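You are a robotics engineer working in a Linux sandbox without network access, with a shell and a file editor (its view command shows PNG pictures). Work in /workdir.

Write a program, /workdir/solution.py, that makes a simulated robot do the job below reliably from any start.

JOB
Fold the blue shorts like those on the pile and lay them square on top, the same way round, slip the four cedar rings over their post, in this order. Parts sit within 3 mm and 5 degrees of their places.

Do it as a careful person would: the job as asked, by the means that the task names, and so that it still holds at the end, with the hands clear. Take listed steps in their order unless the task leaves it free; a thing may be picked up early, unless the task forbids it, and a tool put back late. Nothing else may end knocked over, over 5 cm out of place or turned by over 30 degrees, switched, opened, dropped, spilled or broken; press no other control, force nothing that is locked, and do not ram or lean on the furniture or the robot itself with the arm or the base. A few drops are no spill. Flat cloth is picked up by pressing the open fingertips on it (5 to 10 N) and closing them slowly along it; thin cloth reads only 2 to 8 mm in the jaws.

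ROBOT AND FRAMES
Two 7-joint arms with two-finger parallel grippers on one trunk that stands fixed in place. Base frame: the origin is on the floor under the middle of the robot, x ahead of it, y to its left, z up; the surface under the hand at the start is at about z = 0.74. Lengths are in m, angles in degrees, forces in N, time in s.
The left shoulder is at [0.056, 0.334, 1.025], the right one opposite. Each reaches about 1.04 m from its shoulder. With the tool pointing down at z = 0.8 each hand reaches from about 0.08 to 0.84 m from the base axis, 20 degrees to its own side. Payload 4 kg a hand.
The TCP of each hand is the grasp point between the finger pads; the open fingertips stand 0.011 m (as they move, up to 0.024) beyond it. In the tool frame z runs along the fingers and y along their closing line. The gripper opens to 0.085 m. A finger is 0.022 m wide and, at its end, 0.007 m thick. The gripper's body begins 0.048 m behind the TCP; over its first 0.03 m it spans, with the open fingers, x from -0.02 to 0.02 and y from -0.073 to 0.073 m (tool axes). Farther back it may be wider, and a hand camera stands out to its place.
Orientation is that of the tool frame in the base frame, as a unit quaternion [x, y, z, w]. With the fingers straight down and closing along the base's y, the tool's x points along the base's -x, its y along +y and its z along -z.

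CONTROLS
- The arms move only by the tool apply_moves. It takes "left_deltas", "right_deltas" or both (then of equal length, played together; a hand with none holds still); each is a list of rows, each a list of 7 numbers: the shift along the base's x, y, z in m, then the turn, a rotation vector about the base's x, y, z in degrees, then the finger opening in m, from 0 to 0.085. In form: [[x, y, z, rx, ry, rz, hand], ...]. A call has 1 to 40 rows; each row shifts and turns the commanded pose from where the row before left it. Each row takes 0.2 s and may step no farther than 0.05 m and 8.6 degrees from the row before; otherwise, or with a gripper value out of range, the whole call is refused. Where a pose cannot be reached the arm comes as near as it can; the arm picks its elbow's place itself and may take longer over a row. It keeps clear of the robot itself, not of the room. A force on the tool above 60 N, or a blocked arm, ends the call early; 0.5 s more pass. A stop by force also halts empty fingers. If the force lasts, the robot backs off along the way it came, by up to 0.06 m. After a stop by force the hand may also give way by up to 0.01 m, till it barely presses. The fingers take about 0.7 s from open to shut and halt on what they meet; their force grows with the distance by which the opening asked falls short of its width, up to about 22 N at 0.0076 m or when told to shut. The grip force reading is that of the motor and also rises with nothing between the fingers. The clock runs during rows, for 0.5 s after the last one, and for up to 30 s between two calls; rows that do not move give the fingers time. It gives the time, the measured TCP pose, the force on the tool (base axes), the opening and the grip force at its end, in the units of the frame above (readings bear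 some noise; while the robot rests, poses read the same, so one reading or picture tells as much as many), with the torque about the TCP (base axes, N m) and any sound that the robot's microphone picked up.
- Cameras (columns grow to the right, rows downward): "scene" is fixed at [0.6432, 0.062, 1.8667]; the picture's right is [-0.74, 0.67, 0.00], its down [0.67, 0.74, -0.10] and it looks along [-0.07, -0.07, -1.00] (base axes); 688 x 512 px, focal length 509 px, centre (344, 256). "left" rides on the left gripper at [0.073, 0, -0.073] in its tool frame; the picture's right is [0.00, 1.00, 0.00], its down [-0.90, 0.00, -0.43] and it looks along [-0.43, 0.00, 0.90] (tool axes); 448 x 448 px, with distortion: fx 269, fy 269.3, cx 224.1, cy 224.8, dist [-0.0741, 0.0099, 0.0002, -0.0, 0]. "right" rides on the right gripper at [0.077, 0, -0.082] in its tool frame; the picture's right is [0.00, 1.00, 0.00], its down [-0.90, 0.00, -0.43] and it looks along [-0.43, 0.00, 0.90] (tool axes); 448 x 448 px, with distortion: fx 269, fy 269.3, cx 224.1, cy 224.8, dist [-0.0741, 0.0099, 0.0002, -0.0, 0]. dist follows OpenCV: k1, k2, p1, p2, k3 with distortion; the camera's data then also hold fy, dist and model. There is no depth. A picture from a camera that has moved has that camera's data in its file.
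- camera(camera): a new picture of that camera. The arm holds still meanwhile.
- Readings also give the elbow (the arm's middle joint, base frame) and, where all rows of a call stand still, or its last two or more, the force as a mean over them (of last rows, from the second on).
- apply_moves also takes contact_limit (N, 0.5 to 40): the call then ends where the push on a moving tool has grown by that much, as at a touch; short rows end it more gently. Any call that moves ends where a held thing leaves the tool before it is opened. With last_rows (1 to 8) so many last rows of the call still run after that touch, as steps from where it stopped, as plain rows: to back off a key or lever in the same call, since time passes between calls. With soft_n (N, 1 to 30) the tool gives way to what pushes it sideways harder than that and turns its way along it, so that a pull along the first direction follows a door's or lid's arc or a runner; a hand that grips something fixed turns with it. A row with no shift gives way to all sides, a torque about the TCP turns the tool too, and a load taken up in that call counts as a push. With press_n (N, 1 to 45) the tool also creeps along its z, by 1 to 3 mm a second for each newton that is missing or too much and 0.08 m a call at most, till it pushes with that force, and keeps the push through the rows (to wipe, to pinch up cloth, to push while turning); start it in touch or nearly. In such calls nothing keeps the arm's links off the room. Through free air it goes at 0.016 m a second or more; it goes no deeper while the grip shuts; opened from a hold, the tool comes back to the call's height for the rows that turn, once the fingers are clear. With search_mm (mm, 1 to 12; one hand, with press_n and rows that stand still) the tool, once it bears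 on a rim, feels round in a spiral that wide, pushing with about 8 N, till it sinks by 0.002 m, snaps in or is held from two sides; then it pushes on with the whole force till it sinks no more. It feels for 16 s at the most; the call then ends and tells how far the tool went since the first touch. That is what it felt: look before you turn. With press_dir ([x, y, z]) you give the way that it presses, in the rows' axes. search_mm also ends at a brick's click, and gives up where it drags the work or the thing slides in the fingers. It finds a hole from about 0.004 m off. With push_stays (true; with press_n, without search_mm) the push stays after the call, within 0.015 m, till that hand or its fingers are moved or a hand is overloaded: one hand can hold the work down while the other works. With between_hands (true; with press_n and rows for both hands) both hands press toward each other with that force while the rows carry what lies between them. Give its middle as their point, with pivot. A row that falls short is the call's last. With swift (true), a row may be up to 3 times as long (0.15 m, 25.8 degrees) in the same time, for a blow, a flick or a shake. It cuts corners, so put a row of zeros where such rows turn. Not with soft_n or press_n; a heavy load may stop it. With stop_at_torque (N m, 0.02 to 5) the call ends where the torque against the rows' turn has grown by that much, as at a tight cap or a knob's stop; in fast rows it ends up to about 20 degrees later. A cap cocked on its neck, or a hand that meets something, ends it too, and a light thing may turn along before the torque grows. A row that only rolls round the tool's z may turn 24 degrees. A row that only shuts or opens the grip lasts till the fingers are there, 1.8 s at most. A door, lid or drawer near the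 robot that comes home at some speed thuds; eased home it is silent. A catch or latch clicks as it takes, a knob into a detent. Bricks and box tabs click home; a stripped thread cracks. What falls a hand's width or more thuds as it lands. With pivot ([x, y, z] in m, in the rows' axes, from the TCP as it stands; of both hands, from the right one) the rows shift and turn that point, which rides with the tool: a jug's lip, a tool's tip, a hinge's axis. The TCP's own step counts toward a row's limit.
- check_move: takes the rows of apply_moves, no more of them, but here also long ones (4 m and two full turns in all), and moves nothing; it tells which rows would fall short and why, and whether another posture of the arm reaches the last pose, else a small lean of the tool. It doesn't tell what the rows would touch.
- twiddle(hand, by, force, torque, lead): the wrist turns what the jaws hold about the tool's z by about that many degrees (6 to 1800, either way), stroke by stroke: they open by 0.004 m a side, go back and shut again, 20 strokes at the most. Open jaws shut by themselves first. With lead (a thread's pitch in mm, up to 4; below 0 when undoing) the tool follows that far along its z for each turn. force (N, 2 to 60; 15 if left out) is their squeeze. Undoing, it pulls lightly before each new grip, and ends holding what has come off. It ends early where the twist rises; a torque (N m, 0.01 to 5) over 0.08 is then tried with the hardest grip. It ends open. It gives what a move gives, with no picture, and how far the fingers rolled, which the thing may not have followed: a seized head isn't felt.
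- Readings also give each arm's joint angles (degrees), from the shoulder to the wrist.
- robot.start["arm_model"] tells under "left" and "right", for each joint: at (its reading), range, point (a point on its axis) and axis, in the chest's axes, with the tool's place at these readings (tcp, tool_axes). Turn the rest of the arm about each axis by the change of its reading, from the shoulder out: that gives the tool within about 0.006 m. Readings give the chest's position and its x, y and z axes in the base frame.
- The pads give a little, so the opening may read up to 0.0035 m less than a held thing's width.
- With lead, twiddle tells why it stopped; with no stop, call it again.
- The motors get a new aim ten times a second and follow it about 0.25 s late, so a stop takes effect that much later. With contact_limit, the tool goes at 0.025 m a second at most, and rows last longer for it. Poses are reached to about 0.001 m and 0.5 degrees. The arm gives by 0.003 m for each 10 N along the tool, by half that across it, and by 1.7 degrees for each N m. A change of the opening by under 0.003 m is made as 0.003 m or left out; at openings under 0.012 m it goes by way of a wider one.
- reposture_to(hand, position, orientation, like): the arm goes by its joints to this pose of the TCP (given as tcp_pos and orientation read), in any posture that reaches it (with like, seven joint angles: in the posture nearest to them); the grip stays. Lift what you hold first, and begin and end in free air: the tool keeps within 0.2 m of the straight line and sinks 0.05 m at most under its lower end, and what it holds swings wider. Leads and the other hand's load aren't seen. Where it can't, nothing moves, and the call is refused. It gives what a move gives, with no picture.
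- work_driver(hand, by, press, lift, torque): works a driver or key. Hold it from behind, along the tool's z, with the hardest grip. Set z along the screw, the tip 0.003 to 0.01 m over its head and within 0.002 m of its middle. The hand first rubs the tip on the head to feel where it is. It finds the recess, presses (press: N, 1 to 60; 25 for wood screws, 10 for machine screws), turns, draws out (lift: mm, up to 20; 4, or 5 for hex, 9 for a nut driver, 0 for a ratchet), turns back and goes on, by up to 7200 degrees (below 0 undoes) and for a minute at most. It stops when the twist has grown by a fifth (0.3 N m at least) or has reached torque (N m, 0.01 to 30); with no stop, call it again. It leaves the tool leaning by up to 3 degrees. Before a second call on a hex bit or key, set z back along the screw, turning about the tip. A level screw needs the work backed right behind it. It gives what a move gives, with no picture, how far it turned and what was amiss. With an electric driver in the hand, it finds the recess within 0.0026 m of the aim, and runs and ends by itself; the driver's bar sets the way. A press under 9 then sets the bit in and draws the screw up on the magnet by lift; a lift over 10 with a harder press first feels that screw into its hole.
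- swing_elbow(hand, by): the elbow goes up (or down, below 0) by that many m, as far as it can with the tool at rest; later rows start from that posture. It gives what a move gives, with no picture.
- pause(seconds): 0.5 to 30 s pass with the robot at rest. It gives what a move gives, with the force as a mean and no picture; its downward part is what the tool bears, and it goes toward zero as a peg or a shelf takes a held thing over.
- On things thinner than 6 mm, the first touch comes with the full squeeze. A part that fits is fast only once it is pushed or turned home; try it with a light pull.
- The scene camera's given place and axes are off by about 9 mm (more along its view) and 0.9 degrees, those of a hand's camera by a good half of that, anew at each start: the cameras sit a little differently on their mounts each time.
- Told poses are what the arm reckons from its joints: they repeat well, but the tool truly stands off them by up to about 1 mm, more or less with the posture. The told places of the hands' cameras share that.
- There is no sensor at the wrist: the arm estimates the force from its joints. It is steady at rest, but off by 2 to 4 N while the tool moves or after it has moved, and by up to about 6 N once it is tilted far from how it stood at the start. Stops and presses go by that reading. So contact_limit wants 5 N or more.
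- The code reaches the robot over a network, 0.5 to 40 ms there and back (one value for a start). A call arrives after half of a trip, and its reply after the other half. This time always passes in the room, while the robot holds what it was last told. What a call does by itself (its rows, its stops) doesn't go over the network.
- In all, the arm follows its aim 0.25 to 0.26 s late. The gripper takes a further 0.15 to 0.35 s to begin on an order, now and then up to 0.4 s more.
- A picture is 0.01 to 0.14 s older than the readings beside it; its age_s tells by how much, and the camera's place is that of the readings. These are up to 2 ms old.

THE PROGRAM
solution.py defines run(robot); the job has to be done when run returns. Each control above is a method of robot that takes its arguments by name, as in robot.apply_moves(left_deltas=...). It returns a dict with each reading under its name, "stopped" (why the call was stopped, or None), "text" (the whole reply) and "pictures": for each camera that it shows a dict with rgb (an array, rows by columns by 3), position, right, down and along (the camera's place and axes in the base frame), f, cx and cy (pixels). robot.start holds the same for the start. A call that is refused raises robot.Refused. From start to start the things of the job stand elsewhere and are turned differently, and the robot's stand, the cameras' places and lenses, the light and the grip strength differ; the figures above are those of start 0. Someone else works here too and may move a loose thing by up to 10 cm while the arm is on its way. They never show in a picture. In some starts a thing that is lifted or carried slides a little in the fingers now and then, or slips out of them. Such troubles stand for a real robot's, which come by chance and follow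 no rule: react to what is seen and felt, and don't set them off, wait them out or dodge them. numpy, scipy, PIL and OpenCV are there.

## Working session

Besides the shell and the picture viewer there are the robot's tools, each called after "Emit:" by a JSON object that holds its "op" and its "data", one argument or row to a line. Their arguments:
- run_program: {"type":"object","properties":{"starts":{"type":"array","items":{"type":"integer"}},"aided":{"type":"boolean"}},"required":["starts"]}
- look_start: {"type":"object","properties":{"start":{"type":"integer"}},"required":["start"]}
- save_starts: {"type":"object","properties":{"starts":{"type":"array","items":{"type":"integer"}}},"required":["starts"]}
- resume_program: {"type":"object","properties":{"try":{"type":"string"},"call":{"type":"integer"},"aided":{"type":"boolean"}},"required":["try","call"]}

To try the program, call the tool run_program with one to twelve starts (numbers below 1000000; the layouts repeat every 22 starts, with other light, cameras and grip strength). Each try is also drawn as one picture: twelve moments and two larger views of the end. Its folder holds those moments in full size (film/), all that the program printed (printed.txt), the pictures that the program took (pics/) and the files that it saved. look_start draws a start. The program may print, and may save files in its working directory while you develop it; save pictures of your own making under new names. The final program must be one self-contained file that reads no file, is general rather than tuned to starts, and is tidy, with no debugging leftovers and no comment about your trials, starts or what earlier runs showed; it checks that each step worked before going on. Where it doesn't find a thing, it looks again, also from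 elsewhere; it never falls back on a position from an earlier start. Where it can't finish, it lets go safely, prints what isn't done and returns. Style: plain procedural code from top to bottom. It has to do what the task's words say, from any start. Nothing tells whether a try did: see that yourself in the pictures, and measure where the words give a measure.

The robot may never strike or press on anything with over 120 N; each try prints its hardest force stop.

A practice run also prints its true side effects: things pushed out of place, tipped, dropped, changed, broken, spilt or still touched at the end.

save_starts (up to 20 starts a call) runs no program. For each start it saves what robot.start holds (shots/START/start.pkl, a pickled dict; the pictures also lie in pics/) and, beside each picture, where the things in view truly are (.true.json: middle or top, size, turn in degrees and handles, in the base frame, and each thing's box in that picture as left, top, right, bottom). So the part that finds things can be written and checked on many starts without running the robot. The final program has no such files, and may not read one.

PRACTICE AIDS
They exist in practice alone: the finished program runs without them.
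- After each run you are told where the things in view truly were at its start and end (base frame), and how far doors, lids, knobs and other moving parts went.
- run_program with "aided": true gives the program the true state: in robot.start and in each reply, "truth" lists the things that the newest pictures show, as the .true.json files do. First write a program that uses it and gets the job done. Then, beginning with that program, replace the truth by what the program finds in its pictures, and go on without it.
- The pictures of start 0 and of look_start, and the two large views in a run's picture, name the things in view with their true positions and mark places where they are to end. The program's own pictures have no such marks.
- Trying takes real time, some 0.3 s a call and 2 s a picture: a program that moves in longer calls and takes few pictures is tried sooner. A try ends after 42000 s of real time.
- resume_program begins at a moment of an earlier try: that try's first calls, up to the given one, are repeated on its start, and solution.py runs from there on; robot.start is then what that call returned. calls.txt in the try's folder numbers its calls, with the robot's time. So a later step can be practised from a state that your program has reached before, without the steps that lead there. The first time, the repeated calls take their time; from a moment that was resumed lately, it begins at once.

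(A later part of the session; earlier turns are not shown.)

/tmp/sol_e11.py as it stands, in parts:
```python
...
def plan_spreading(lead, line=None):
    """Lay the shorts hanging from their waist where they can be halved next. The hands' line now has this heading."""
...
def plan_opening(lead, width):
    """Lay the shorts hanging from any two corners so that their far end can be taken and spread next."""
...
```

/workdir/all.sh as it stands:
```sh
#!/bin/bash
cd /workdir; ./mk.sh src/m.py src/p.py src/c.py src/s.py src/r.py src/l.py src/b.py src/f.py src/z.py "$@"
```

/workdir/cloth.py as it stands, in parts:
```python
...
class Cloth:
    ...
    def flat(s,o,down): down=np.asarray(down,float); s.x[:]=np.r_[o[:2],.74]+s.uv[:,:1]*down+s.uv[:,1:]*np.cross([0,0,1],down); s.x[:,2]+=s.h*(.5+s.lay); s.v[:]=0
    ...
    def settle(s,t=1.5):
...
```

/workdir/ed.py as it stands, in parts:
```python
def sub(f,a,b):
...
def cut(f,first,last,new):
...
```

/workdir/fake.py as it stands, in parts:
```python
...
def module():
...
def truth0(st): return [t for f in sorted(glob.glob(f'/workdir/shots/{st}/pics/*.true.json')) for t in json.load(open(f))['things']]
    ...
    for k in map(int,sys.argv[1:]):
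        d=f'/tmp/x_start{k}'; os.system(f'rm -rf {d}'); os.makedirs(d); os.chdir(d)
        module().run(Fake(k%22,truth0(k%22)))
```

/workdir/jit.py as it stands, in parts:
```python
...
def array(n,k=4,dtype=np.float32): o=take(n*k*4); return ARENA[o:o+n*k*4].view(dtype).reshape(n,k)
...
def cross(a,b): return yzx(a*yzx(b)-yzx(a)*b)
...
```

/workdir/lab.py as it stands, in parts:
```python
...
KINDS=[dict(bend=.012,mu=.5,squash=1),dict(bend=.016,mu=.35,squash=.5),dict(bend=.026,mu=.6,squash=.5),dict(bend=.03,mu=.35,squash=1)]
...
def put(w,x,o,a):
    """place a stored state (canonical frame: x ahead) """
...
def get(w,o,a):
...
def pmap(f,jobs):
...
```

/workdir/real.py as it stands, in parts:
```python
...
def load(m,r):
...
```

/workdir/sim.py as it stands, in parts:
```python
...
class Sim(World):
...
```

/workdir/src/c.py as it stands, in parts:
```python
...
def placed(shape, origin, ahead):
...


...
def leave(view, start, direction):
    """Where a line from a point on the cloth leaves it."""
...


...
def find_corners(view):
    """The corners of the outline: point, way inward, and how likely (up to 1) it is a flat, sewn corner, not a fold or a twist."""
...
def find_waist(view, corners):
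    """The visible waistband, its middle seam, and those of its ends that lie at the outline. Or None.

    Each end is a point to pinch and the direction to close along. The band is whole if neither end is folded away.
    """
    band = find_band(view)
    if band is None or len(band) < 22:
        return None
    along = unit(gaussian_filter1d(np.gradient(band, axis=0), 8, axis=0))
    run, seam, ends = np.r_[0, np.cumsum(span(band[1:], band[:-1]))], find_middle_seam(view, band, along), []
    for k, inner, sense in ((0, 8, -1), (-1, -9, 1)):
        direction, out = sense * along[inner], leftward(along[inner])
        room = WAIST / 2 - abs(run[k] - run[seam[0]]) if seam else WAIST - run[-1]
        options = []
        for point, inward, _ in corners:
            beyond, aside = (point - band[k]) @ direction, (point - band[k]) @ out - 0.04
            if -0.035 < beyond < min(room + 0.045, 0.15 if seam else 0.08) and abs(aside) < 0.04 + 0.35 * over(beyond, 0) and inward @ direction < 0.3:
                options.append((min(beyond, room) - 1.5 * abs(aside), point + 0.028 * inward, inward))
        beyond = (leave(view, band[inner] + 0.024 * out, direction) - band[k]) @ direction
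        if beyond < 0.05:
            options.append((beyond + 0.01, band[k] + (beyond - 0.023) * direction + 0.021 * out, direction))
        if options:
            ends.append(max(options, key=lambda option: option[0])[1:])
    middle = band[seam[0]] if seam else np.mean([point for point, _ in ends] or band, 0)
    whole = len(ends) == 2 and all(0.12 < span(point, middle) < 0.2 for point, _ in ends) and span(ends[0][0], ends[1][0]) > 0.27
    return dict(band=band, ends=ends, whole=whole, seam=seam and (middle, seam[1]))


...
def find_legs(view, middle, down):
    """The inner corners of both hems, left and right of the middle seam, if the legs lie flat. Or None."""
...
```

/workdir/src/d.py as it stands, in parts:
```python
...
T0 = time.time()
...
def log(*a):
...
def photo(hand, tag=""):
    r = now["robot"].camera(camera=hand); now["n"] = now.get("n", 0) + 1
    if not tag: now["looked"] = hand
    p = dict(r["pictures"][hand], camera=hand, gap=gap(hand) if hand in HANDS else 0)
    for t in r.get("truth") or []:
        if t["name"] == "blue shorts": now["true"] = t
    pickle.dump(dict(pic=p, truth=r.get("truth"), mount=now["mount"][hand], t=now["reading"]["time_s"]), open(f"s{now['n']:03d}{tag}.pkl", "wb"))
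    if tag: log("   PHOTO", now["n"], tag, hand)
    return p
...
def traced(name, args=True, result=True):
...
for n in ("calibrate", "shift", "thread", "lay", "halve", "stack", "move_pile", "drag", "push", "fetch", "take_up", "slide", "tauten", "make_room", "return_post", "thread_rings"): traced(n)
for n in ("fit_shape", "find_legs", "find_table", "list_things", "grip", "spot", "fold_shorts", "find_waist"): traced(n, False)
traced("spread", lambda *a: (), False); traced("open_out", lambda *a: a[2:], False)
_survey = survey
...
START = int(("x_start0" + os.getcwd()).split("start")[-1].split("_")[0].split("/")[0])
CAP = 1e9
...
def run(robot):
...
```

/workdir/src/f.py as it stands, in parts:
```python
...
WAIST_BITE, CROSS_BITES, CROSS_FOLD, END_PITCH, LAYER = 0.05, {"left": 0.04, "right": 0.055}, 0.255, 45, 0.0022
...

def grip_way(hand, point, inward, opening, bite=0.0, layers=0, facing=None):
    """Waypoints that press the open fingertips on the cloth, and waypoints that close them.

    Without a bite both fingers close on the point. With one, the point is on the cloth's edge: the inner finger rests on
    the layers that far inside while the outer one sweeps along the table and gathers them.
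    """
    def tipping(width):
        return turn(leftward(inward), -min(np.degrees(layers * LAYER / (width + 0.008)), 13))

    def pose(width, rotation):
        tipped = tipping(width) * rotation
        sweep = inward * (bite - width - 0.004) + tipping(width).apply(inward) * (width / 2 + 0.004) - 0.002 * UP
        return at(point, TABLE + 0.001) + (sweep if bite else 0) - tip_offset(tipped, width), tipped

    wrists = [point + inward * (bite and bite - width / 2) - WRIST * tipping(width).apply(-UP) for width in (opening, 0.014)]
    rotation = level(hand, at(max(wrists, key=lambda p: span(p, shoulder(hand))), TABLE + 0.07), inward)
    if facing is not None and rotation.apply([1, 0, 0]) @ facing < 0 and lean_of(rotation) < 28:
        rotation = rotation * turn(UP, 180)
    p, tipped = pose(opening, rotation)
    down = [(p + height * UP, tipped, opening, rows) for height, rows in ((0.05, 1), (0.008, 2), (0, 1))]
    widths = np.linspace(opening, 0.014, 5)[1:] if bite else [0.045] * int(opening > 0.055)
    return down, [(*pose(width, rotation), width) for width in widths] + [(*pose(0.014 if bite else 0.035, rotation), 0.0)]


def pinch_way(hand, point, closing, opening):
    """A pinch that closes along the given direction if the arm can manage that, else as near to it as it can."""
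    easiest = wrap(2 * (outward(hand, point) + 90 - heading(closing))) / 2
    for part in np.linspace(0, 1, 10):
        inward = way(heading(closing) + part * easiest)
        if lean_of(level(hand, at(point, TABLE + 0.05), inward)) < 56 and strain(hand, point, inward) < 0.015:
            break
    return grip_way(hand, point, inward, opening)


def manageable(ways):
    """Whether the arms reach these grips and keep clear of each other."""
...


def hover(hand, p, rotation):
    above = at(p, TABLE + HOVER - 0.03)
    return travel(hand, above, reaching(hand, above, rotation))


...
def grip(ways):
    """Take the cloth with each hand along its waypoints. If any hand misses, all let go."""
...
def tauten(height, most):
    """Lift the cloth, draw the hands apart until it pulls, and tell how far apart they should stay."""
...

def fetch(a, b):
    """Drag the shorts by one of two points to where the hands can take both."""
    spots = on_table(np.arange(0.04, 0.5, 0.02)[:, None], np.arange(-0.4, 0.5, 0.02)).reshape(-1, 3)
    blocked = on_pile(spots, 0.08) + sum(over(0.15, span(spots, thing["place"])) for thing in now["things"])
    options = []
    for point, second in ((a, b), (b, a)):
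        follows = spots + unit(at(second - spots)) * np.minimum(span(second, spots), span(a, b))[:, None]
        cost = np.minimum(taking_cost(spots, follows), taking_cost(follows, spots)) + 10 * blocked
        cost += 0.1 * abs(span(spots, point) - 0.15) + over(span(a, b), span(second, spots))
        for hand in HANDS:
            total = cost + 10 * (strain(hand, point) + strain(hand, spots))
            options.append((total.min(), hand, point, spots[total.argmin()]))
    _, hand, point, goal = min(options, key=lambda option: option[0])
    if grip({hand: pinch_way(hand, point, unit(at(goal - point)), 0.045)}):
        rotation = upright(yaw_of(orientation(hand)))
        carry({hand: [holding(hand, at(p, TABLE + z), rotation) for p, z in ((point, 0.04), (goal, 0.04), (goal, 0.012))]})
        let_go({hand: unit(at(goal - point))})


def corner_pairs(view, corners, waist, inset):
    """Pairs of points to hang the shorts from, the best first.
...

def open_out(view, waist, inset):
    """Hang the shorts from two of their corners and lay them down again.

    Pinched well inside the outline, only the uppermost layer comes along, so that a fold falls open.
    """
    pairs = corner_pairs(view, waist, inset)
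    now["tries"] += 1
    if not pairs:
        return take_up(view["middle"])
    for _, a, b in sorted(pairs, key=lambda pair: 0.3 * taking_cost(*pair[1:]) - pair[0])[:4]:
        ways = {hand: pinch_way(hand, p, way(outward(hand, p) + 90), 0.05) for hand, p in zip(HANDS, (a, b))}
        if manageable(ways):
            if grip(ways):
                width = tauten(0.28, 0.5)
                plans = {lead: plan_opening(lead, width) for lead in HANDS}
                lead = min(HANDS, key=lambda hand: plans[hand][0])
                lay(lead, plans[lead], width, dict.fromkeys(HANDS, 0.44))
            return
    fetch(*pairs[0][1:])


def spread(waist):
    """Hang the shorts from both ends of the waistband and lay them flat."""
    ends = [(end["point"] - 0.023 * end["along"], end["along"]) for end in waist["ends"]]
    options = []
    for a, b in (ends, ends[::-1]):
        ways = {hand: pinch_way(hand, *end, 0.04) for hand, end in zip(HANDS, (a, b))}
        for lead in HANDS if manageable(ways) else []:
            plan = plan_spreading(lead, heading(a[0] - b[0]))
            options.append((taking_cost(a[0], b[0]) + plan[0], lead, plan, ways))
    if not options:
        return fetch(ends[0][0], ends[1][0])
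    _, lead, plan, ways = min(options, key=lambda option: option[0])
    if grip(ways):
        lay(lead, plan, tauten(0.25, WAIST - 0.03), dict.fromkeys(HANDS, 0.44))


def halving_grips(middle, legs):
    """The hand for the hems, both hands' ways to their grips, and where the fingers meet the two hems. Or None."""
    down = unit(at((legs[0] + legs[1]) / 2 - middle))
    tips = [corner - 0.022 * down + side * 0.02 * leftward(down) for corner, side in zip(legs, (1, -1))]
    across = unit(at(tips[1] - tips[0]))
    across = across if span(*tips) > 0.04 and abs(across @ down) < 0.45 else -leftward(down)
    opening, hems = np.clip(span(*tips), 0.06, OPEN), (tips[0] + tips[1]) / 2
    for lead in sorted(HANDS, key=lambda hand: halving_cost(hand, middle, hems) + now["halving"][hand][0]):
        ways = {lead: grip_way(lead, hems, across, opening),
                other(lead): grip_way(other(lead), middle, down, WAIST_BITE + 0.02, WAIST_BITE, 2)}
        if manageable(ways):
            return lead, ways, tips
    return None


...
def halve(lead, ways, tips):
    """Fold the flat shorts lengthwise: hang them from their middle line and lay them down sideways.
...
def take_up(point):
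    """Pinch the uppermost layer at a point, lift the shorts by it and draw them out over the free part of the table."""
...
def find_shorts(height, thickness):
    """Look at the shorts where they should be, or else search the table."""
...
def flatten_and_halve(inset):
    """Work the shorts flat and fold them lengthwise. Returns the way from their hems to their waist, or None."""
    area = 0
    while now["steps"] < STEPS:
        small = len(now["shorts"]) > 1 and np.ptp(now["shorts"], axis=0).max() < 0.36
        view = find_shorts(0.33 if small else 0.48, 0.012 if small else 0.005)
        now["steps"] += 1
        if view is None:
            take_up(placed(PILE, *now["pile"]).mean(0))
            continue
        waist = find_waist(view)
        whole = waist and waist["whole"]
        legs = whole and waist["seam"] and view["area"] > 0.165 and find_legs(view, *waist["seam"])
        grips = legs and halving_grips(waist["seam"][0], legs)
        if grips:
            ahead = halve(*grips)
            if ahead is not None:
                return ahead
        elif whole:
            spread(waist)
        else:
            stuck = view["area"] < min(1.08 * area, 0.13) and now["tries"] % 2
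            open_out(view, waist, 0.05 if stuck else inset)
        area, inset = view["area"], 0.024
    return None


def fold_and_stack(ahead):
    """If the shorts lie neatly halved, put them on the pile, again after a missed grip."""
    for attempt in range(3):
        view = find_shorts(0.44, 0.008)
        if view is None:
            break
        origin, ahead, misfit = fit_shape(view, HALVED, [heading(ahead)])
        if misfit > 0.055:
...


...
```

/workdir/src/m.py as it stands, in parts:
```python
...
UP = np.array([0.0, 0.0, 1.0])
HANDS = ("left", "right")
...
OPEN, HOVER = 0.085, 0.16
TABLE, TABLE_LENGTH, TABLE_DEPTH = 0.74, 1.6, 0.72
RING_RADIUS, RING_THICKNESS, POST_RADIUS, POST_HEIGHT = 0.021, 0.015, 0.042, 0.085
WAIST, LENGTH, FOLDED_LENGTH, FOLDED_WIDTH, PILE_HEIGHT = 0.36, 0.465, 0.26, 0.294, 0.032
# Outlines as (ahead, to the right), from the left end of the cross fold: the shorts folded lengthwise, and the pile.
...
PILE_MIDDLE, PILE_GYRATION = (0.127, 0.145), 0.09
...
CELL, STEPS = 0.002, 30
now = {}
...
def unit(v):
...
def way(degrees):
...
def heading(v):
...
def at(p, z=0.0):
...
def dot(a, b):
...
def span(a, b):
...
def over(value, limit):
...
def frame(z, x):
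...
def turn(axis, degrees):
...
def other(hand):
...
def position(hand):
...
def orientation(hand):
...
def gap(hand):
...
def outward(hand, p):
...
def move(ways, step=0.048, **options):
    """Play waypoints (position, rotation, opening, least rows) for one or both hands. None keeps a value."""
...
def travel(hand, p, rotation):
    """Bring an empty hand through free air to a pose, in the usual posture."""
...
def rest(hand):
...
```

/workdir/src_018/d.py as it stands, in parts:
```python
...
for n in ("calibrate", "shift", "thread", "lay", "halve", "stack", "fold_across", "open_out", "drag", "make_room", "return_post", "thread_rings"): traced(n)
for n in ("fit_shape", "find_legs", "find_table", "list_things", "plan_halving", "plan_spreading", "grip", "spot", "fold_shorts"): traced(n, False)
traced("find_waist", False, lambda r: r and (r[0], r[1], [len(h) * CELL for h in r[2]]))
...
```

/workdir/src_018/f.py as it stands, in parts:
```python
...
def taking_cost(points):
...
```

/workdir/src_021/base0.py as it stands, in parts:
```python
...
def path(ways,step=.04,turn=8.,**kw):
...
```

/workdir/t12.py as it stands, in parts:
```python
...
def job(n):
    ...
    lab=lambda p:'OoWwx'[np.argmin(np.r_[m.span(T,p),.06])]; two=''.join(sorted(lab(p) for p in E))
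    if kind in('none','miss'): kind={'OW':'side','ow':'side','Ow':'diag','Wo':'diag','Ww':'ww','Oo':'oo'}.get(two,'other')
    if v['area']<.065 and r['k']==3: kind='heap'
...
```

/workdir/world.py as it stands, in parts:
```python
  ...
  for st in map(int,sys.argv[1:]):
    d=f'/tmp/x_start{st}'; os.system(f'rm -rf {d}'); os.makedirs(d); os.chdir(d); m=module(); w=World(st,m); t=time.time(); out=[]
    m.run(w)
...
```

View /workdir/v/a.png

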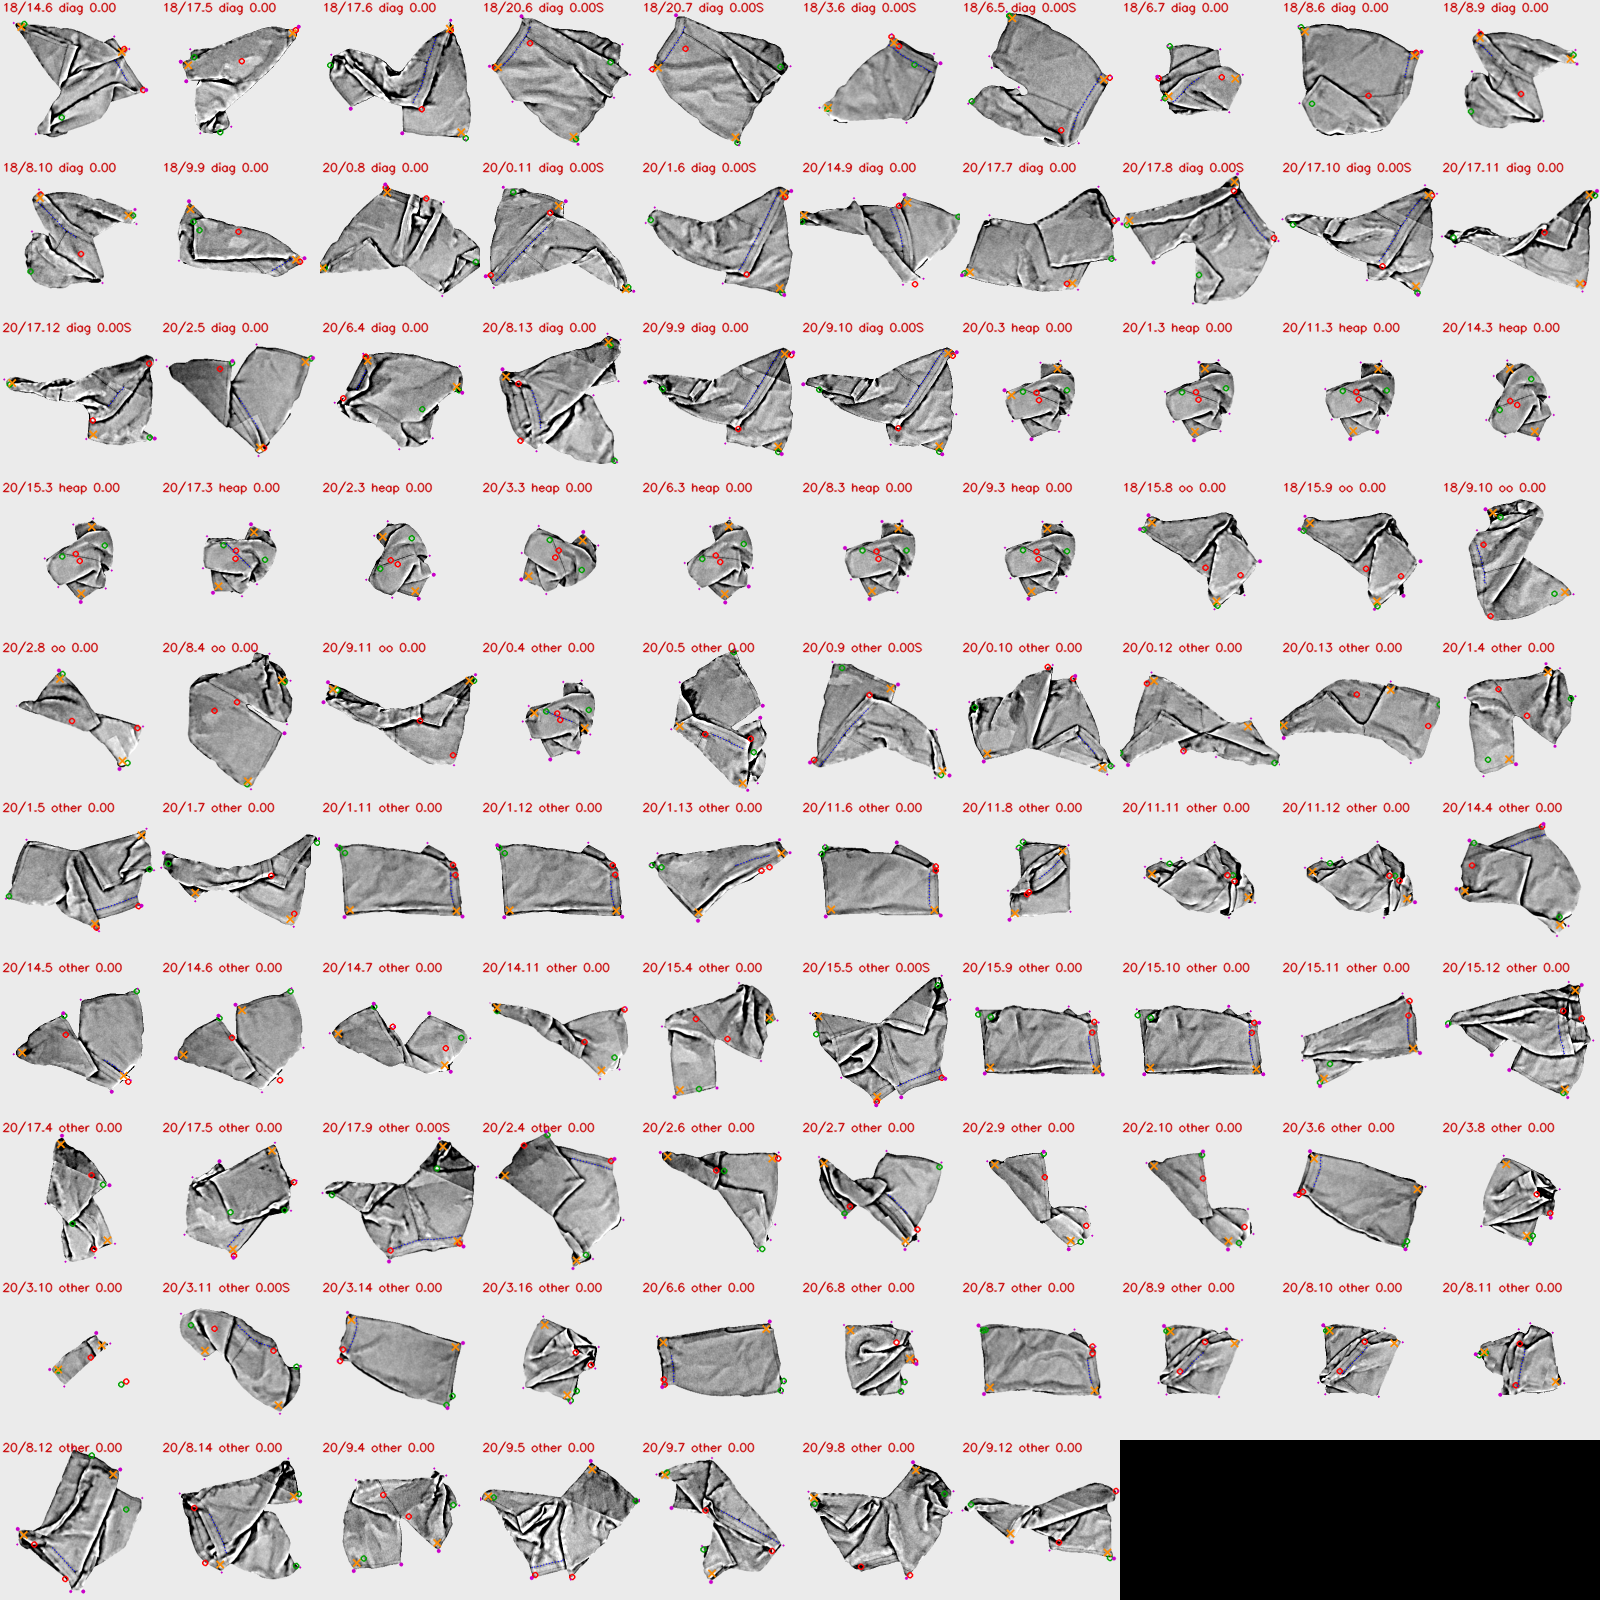

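```bash
cd /workdir && cat > /tmp/e9.py <<'EOF'
import sys; sys.path.insert(0,'/workdir')
from ed import *
C,F='src/c.py','src/f.py'
sub('t12.py',"{'OW':'side','ow':'side','Ow':'diag','Wo':'diag',","{'OW':'diag','ow':'diag','Ow':'side','Wo':'side',")
sub(C,"whole = len(ends) == 2 and all(0.12 < span(point, middle) < 0.2 for point, _ in ends) and span(ends[0][0], ends[1][0]) > 0.27","whole = len(ends) == 2 and all(0.122 < span(point, middle) < 0.2 for point, _ in ends)")
sub(F,"bite=0.0, layers=0, facing=None):","bite=0.0, layers=0, facing=None, lean=0):")
sub(F,"TABLE + 0.07), inward)\n    if facing","TABLE + 0.07), inward, lean)\n    if facing")
sub(F,"def pinch_way(hand, point, closing, opening):","def pinch_way(hand, point, closing, opening, lean=0):")
sub(F,"    for part in np.linspace(0, 1, 10):\n        inward = way(heading(closing)","    for part in np.linspace(0.7 * (lean > 0), 1, 10):\n        inward = way(heading(closing)")
sub(F,"    return grip_way(hand, point, inward, opening)\n","    return grip_way(hand, point, inward, opening, lean=lean)\n")
sub(F,"def hover(",'''def pinches(points, closings, opening):
    """Ways for the left and the right hand to pinch two points, leaning apart if the arms need the room. Or None."""
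    for leans in ((0, 0), (32, 0), (0, 32), (32, 32), (52, 0), (0, 52), (52, 52)):
        ways = {hand: pinch_way(hand, point, closing, opening, lean) for hand, point, closing, lean in zip(HANDS, points, closings, leans)}
        if manageable(ways):
            return ways
    return None


def hover(''')
sub(F,'''def fetch(a, b):
    """Drag the shorts by one of two points to where the hands can take both."""''','''def fetch(view, a, b):
    """Pull the shorts by one of two points to where the hands can take both."""''')
sub(F,'''        for hand in HANDS:
            total = cost''','''        cost += 3 * over(dot(unit(at(spots - point)), unit(at(view["middle"] - point))), -0.1)
        for hand in HANDS:
            total = cost''')
cut(F,'def open_out(','def halving_grips(','''def open_out(view, corners, waist, inset):
    """Hang the shorts from two of their corners and lay them down again.

    Pinched well inside the outline, only the uppermost layer comes along, so that a fold falls open.
    """
    pairs = corner_pairs(view, corners, waist, inset)
    now["tries"] += 1
    if not pairs:
        return take_up(view["middle"])
    for _, *points in sorted(pairs, key=lambda pair: 0.1 * taking_cost(*pair[1:]) - pair[0])[:8]:
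        ways = pinches(points, [way(outward(hand, p) + 90) for hand, p in zip(HANDS, points)], 0.05)
        if ways:
            if grip(ways):
                width = tauten(0.28, 0.475)
                width = width if width < 0.466 else 0.4
                plans = {lead: plan_opening(lead, width) for lead in HANDS}
                lead = min(HANDS, key=lambda hand: plans[hand][0])
                lay(lead, plans[lead], width, dict.fromkeys(HANDS, 0.44))
            return
    fetch(view, *pairs[0][1:])


def spread(ends):
    """Hang the shorts from both ends of the waistband and lay them flat. False if the hands cannot take both ends."""
    options = []
    for points, closings in (zip(*ends), zip(*ends[::-1])):
        ways = pinches(points, closings, 0.04)
        for lead in HANDS if ways else []:
            plan = plan_spreading(lead, heading(points[0] - points[1]))
            options.append((taking_cost(*points) + plan[0], lead, plan, ways))
    if options:
        _, lead, plan, ways = min(options, key=lambda option: option[0])
        if grip(ways):
            lay(lead, plan, tauten(0.25, WAIST - 0.03), dict.fromkeys(HANDS, 0.44))
    return bool(options)


''')
sub(F,'def halving_grips(middle, legs):','def halving_grips(view, seam, down):')
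sub(F,'''    down = unit(at((legs[0] + legs[1]) / 2 - middle))
''','''    legs = find_legs(view, seam - BAND * down, down)
    if not legs:
        return None
    middle = leave(view, seam, -down)
    bite = np.clip(span(middle, seam) + WAIST_BITE - BAND, WAIST_BITE, OPEN - 0.02)
    down = unit(at((legs[0] + legs[1]) / 2 - middle))
''')
sub(F,"WAIST_BITE + 0.02, WAIST_BITE, 2)}","bite + 0.02, bite, 2)}")
sub('src/m.py',"WAIST, LENGTH, FOLDED_LENGTH, FOLDED_WIDTH, PILE_HEIGHT = 0.36, 0.465,","WAIST, BAND, LENGTH, FOLDED_LENGTH, FOLDED_WIDTH, PILE_HEIGHT = 0.36, 0.04, 0.465,")
cut(F,"    area = 0\n    while now","def fold_and_stack(",'''    area = spreads = 0
    while now["steps"] < STEPS:
        small = len(now["shorts"]) > 1 and np.ptp(now["shorts"], axis=0).max() < 0.36
        view = find_shorts(0.33 if small else 0.48, 0.012 if small else 0.005)
        now["steps"] += 1
        if view is None:
            take_up(placed(PILE_MIDDLE, *now["pile"]))
            continue
        corners = find_corners(view)
        waist = find_waist(view, corners)
        whole = waist and waist["whole"]
        grips = whole and waist["seam"] and view["area"] > 0.165 and halving_grips(view, *waist["seam"])
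        if grips:
            ahead = halve(*grips)
            if ahead is not None:
                return ahead
        elif whole and spreads < 3:
            if not spread(waist["ends"]):
                fetch(view, *(point for point, _ in waist["ends"]))
            spreads += 1
        else:
            stuck = view["area"] < min(1.08 * area, 0.13) and now["tries"] % 3 == 2
            open_out(view, corners, waist, 0.05 if stuck else inset)
            spreads = 0
        area, inset = view["area"], 0.024
    return None


''')
D='src/d.py'
sub(D,'traced("spread", lambda *a: (), False); traced("open_out", lambda *a: a[2:], False)','traced("spread"); traced("open_out", lambda *a: a[3:], False); traced("find_waist", False, lambda w: w and {k: w[k] for k in ("ends", "whole", "seam")})')
sub(D,', "fold_shorts", "find_waist"): traced(n, False)',', "fold_shorts"): traced(n, False)')
open('src/v1.py','w').write('''CAP = 5400
VARIANTS = [(.04, .055, .05, "brush", 0), (.03, .045, .05, "brush", 0), (.04, .055, .062, "sweep", 0), (.03, .05, .05, "sweep", .015)]
def variant():
    global WAIST_BITE
    now["variant"] = now.get("variant", {0:0,1:1,3:2,4:3,6:0,8:1,9:2,11:3,15:0,17:1,12:2,20:3}.get(START % 22, 0) - 1) + 1
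    v = now["var"] = VARIANTS[now["variant"] % 4]; CROSS_BITES.update(left=v[0], right=v[1]); WAIST_BITE = v[2]; log("VARIANT", v)
_fh = flatten_and_halve
def flatten_and_halve(*a):
    variant(); return _fh(*a)
_stack, _carry, _let_go, _lay = stack, carry, let_go, lay
def stack(*a):
    now["stacking"] = True; r = _stack(*a); now["stacking"] = False; return r
def lay(lead, plan, width, lengths, ground=TABLE, pitch=0):
    return _lay(lead, plan, width, lengths, ground + (now["var"][4] if pitch else 0), pitch)
def carry(ways):
    if not now.get("stacking"): return _carry(ways)
    for part in (slice(0, 1), slice(1, 5), slice(5, 9)):
        ok = _carry({h: ways[h][part] for h in ways})
        for c in ("scene", "left", "right"): photo(c, "_carry")
    return ok
def let_go(aways):
    if not (now.get("stacking") and now["var"][3] == "sweep" and any(a.any() for a in aways.values())): return _let_go(aways)
    ways = {}
    for hand in HANDS:
        p, R = position(hand), orientation(hand); out = unit(at(p - position(other(hand)))); w = CROSS_BITES[hand] + .015
        q = p + (w - gap(hand)) / 2 * out + .004 * UP; r = q - .05 * R.apply(UP) + .02 * UP; ways[hand] = [(q, R, w, 2), (r, R, w), (at(r, TABLE + HOVER), R, OPEN)]
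    move(ways)
_ln = lies_neatly
def lies_neatly():
    _ln(); c = placed(PILE_MIDDLE, *now["pile"]); log("TRUTH", now.get("true")); log("PILEPOSE", *now["pile"])
    for hand in HANDS:
        eye = at(c, TABLE + .2) - .3 * way(outward(hand, c)); R = frame(at(c, TABLE + .04) - eye, UP) * turn([0, 1, 0], 12)
        rest(other(hand)); travel(hand, eye - R.apply([.075, 0, -.078]), R); photo(hand, "_end")
    now["looked"] = "right"
    return time.time() - T0 > CAP - 1500
_run2 = run
def thread_rings(): return False
def return_post(): return False
''')
EOF
python3 /tmp/e9.py && ./all.sh src/d.py src/v1.py && cat > dry.py <<'EOF'
# whole program incl. survey, in the local model
import sys; sys.path.insert(0,'/workdir')
from lab import *
from fake import truth0
def job(st):
    d=f'/tmp/x_start{st}'; os.system(f'rm -rf {d}'); os.makedirs(d); os.chdir(d)
    m=module(); w=Sim(st,m,**KINDS[2]); x=pickle.load(open('/workdir/cache/heap3_3.pkl','rb')); put(w,x,m.at(np.array([t for t in truth0(st) if t['name']=='blue shorts'][0]['centre'])),w.A); m.STEPS=6
    fs=m.find_shorts; n=[0]
    def find(*a):
        n[0]+=1; o,q=w.pile; l=np.cross(UP,q); w.c.box(1,o+q*.13-l*.093+.74*UP,q,(.13,.093,.031),.004); w.c.box(2,o+q*.095-l*.145+.74*UP,q,(.095,.145,.03),.004)
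        if n[0]==3: c,p,f=min(m.now['spreading'].values(),key=lambda c:c[0]); w.c.flat(p,-f); w.c.settle()
        return fs(*a)
    m.find_shorts=find; sl=m.slide
    def slide(*a): w.wipe=True; sl(*a); w.wipe=False; w.att[a[0]].clear()
    m.slide=slide; m.run(w); print(st,w.warn)
pmap(job,[int(a) for a in sys.argv[1:]])
EOF
export OMP_NUM_THREADS=1; time python3 dry.py 3 11; for s in 3 11; do grep -E "^> |EXC|Error|Trace|VARI" /tmp/x_start$s/log.txt | cut -d' ' -f2 | tr '\n' ' '; echo; done
```

```text
Not done: the shorts do not lie folded on the pile.
Not done: the post is not back in its place.
Not done: not all four rings are on the post.
11 {'j7:': 168.471, 'reach:': 0.188, 'reach:look': 0.189}
Not done: the shorts do not lie folded on the pile.
Not done: the post is not back in its place.
Not done: not all four rings are on the post.
3 {'reach:': 0.137, 'close:': 0.018, 'j7:': 180.0, 'reach:look': 0.106, 'j7:look': 180.0}
calibrate calibrate make_room shift shift shift shift shift move_pile drag drag [0.04, open_out tauten lay open_out tauten lay halve slide slide tauten lay stack lay [0.03, take_up open_out tauten lay open_out move_pile push push push push push 
calibrate calibrate make_room shift shift shift shift shift move_pile drag push [0.03, open_out tauten lay spread fetch halve slide slide tauten lay stack lay [0.04, take_up open_out tauten lay open_out tauten lay move_pile push push push 
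real	1m49.076s
user	3m29.667s
sys	0m1.876s
```

```bash
cd /workdir && ls && wc -l src/*.py && cat src/v1.py && cat src/d.py
```

```text
all.sh
cache
cloth.py
dry.py
ed.py
fake.py
jit.py
lab.py
lay.py
log.txt
mk.sh
mont.py
mos.py
ops.py
pics
piles.pkl
plans.py
real.py
runs
seq.py
shots
show.py
side.py
sim.py
solution.py
src
src_018
src_020
src_021
start0
strips.py
t1.py
t10.py
t11.py
t12.py
t2.py
t3.py
t4.py
t5.py
t6.py
t7.py
t8.py
t9.py
tab.py
util.py
v
views.py
world.py
x1.py
x2.py
x3.py
x4.py
x5.py
x6.py
    45 src/a1.py
   119 src/b.py
    56 src/base0.py
    68 src/base1.py
    22 src/base2.py
   214 src/c.py
    76 src/d.py
    13 src/e1.py
    38 src/e10.py
     2 src/e11.py
    23 src/e2.py
    15 src/e3.py
    20 src/e4.py
    27 src/e5.py
    31 src/e6.py
    33 src/e7.py
    43 src/e8.py
   131 src/e9.py
   409 src/f.py
   171 src/l.py
   266 src/m.py
   166 src/p.py
   211 src/r.py
   122 src/s.py
    38 src/v1.py
    24 src/z.py
  2383 total
CAP = 5400
VARIANTS = [(.04, .055, .05, "brush", 0), (.03, .045, .05, "brush", 0), (.04, .055, .062, "sweep", 0), (.03, .05, .05, "sweep", .015)]
def variant():
    global WAIST_BITE
    now["variant"] = now.get("variant", {0:0,1:1,3:2,4:3,6:0,8:1,9:2,11:3,15:0,17:1,12:2,20:3}.get(START % 22, 0) - 1) + 1
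    v = now["var"] = VARIANTS[now["variant"] % 4]; CROSS_BITES.update(left=v[0], right=v[1]); WAIST_BITE = v[2]; log("VARIANT", v)
_fh = flatten_and_halve
def flatten_and_halve(*a):
    variant(); return _fh(*a)
_stack, _carry, _let_go, _lay = stack, carry, let_go, lay
def stack(*a):
    now["stacking"] = True; r = _stack(*a); now["stacking"] = False; return r
def lay(lead, plan, width, lengths, ground=TABLE, pitch=0):
    return _lay(lead, plan, width, lengths, ground + (now["var"][4] if pitch else 0), pitch)
def carry(ways):
    if not now.get("stacking"): return _carry(ways)
    for part in (slice(0, 1), slice(1, 5), slice(5, 9)):
        ok = _carry({h: ways[h][part] for h in ways})
        for c in ("scene", "left", "right"): photo(c, "_carry")
    return ok
def let_go(aways):
    if not (now.get("stacking") and now["var"][3] == "sweep" and any(a.any() for a in aways.values())): return _let_go(aways)
    ways = {}
    for hand in HANDS:
        p, R = position(hand), orientation(hand); out = unit(at(p - position(other(hand)))); w = CROSS_BITES[hand] + .015
        q = p + (w - gap(hand)) / 2 * out + .004 * UP; r = q - .05 * R.apply(UP) + .02 * UP; ways[hand] = [(q, R, w, 2), (r, R, w), (at(r, TABLE + HOVER), R, OPEN)]
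    move(ways)
_ln = lies_neatly
def lies_neatly():
    _ln(); c = placed(PILE_MIDDLE, *now["pile"]); log("TRUTH", now.get("true")); log("PILEPOSE", *now["pile"])
    for hand in HANDS:
        eye = at(c, TABLE + .2) - .3 * way(outward(hand, c)); R = frame(at(c, TABLE + .04) - eye, UP) * turn([0, 1, 0], 12)
        rest(other(hand)); travel(hand, eye - R.apply([.075, 0, -.078]), R); photo(hand, "_end")
    now["looked"] = "right"
    return time.time() - T0 > CAP - 1500
_run2 = run
def thread_rings(): return False
def return_post(): return False


# ---------------------------------------------------------------- dev
import time, os, pickle, traceback
T0 = time.time()
def fmt(x):
    if isinstance(x, (np.ndarray, float, np.floating)): return np.round(np.asarray(x, float), 3).tolist()
    if isinstance(x, (tuple, list)): return [fmt(y) for y in x]
    if isinstance(x, dict): return '<view>' if 'mask' in x else '<pic>' if 'rgb' in x else '<ways>' if 'left' in x and isinstance(x['left'], tuple) else {k: fmt(v) for k, v in x.items()}
    if isinstance(x, Rotation): return 'R'
    return x
def log(*a):
    with open("log.txt", "a") as f: print(*[fmt(x) for x in a], file=f)
def note(tag, *hands):
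    r = now["reading"]
    extra = [l for l in r['text'].split('\n') if l and not l.startswith(('stops so far', 'left_', 'right_', 'chest', 'time_s')) and 'allow a turn' not in l]
    log(f"   {tag} t={r['time_s']} real={time.time()-T0:.0f}", *[f"{h[0]}:{np.round(r[h+'_tcp_pos'],3).tolist()} lean{lean_of(orientation(h)):.0f} F{r[h+'_force']} g{r[h+'_finger_gap']}" for h in hands], extra or '')
_move, _travel = move, travel
def move(ways, **k):
    ok = _move(ways, **k); note('move' if ok else 'MOVE!', *ways); return ok
def travel(hand, p, rotation):
    ok = _travel(hand, p, rotation)
    if not ok: note('TRAVEL!', hand); log('   wanted', p)
    return ok
def photo(hand, tag=""):
    r = now["robot"].camera(camera=hand); now["n"] = now.get("n", 0) + 1
    if not tag: now["looked"] = hand
    p = dict(r["pictures"][hand], camera=hand, gap=gap(hand) if hand in HANDS else 0)
    for t in r.get("truth") or []:
        if t["name"] == "blue shorts": now["true"] = t
    pickle.dump(dict(pic=p, truth=r.get("truth"), mount=now["mount"][hand], t=now["reading"]["time_s"]), open(f"s{now['n']:03d}{tag}.pkl", "wb"))
    if tag: log("   PHOTO", now["n"], tag, hand)
    return p
_look = look
def look(*a, **k):
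    v = _look(*a, **k); now["v"] = now.get("v", 0) + 1
    log("VIEW", now["v"], "pic", now["n"], v and v["area"], {k: now.get("true", {}).get(k) for k in ("own_corners", "neck", "top_z", "lies_open")})
    if v: np.savez_compressed(f"v{now['v']:02d}.npz", origin=v["points"][0, 0], rgb=np.clip(v["rgb"], 0, 255).astype(np.uint8), mask=v["mask"])
    return v
def traced(name, args=True, result=True):
    f = globals()[name]
    def g(*a, **k):
        if args: log(">", name, f"real={time.time()-T0:.0f}", *(a if args is True else args(*a)))
        r = f(*a, **k)
        if result: log("<", name, r if result is True else result(r))
        return r
    globals()[name] = g
for n in ("calibrate", "shift", "thread", "lay", "halve", "stack", "move_pile", "drag", "push", "fetch", "take_up", "slide", "tauten", "make_room", "return_post", "thread_rings"): traced(n)
for n in ("fit_shape", "find_legs", "find_table", "list_things", "grip", "spot", "fold_shorts"): traced(n, False)
traced("spread"); traced("open_out", lambda *a: a[3:], False); traced("find_waist", False, lambda w: w and {k: w[k] for k in ("ends", "whole", "seam")})
_survey = survey
def survey():
    ok = _survey(); log("SURVEY", ok, now["mount"], now.get("pile")); pickle.dump({k: now.get(k) for k in ("table", "pile", "mount", "things")}, open("world.pkl", "wb")); return ok
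START = int(("x_start0" + os.getcwd()).split("start")[-1].split("_")[0].split("/")[0])
CAP = 1e9
_find_shorts = find_shorts
def find_shorts(*a):
    v = _find_shorts(*a)
    if time.time() - T0 > CAP + 1200 * (a[0] == 0.44): raise TimeoutError
    return v
_fold_shorts = fold_shorts
def fold_shorts():
    try: return _fold_shorts()
    except TimeoutError: log("TIME"); return False
    except Exception: log(traceback.format_exc()); print("EXC"); return False
_run = run
def run(robot):
    try: _run(robot)
    except Exception: log(traceback.format_exc()); print("EXC")
_find_pile = find_pile
def find_pile():
    guess = now["pile"]; _find_pile(); o, a = now["pile"]
    log("PILE", placed(PILE_MIDDLE, o, a), heading(a), "guess", placed(PILE_MIDDLE, *guess), heading(guess[1]))
_choose = choose_berth
def choose_berth():
    b = _choose(); log("BERTH", placed(PILE_MIDDLE, *b), heading(b[1]), "from", placed(PILE_MIDDLE, *now["pile"]), heading(now["pile"][1])); return b
```

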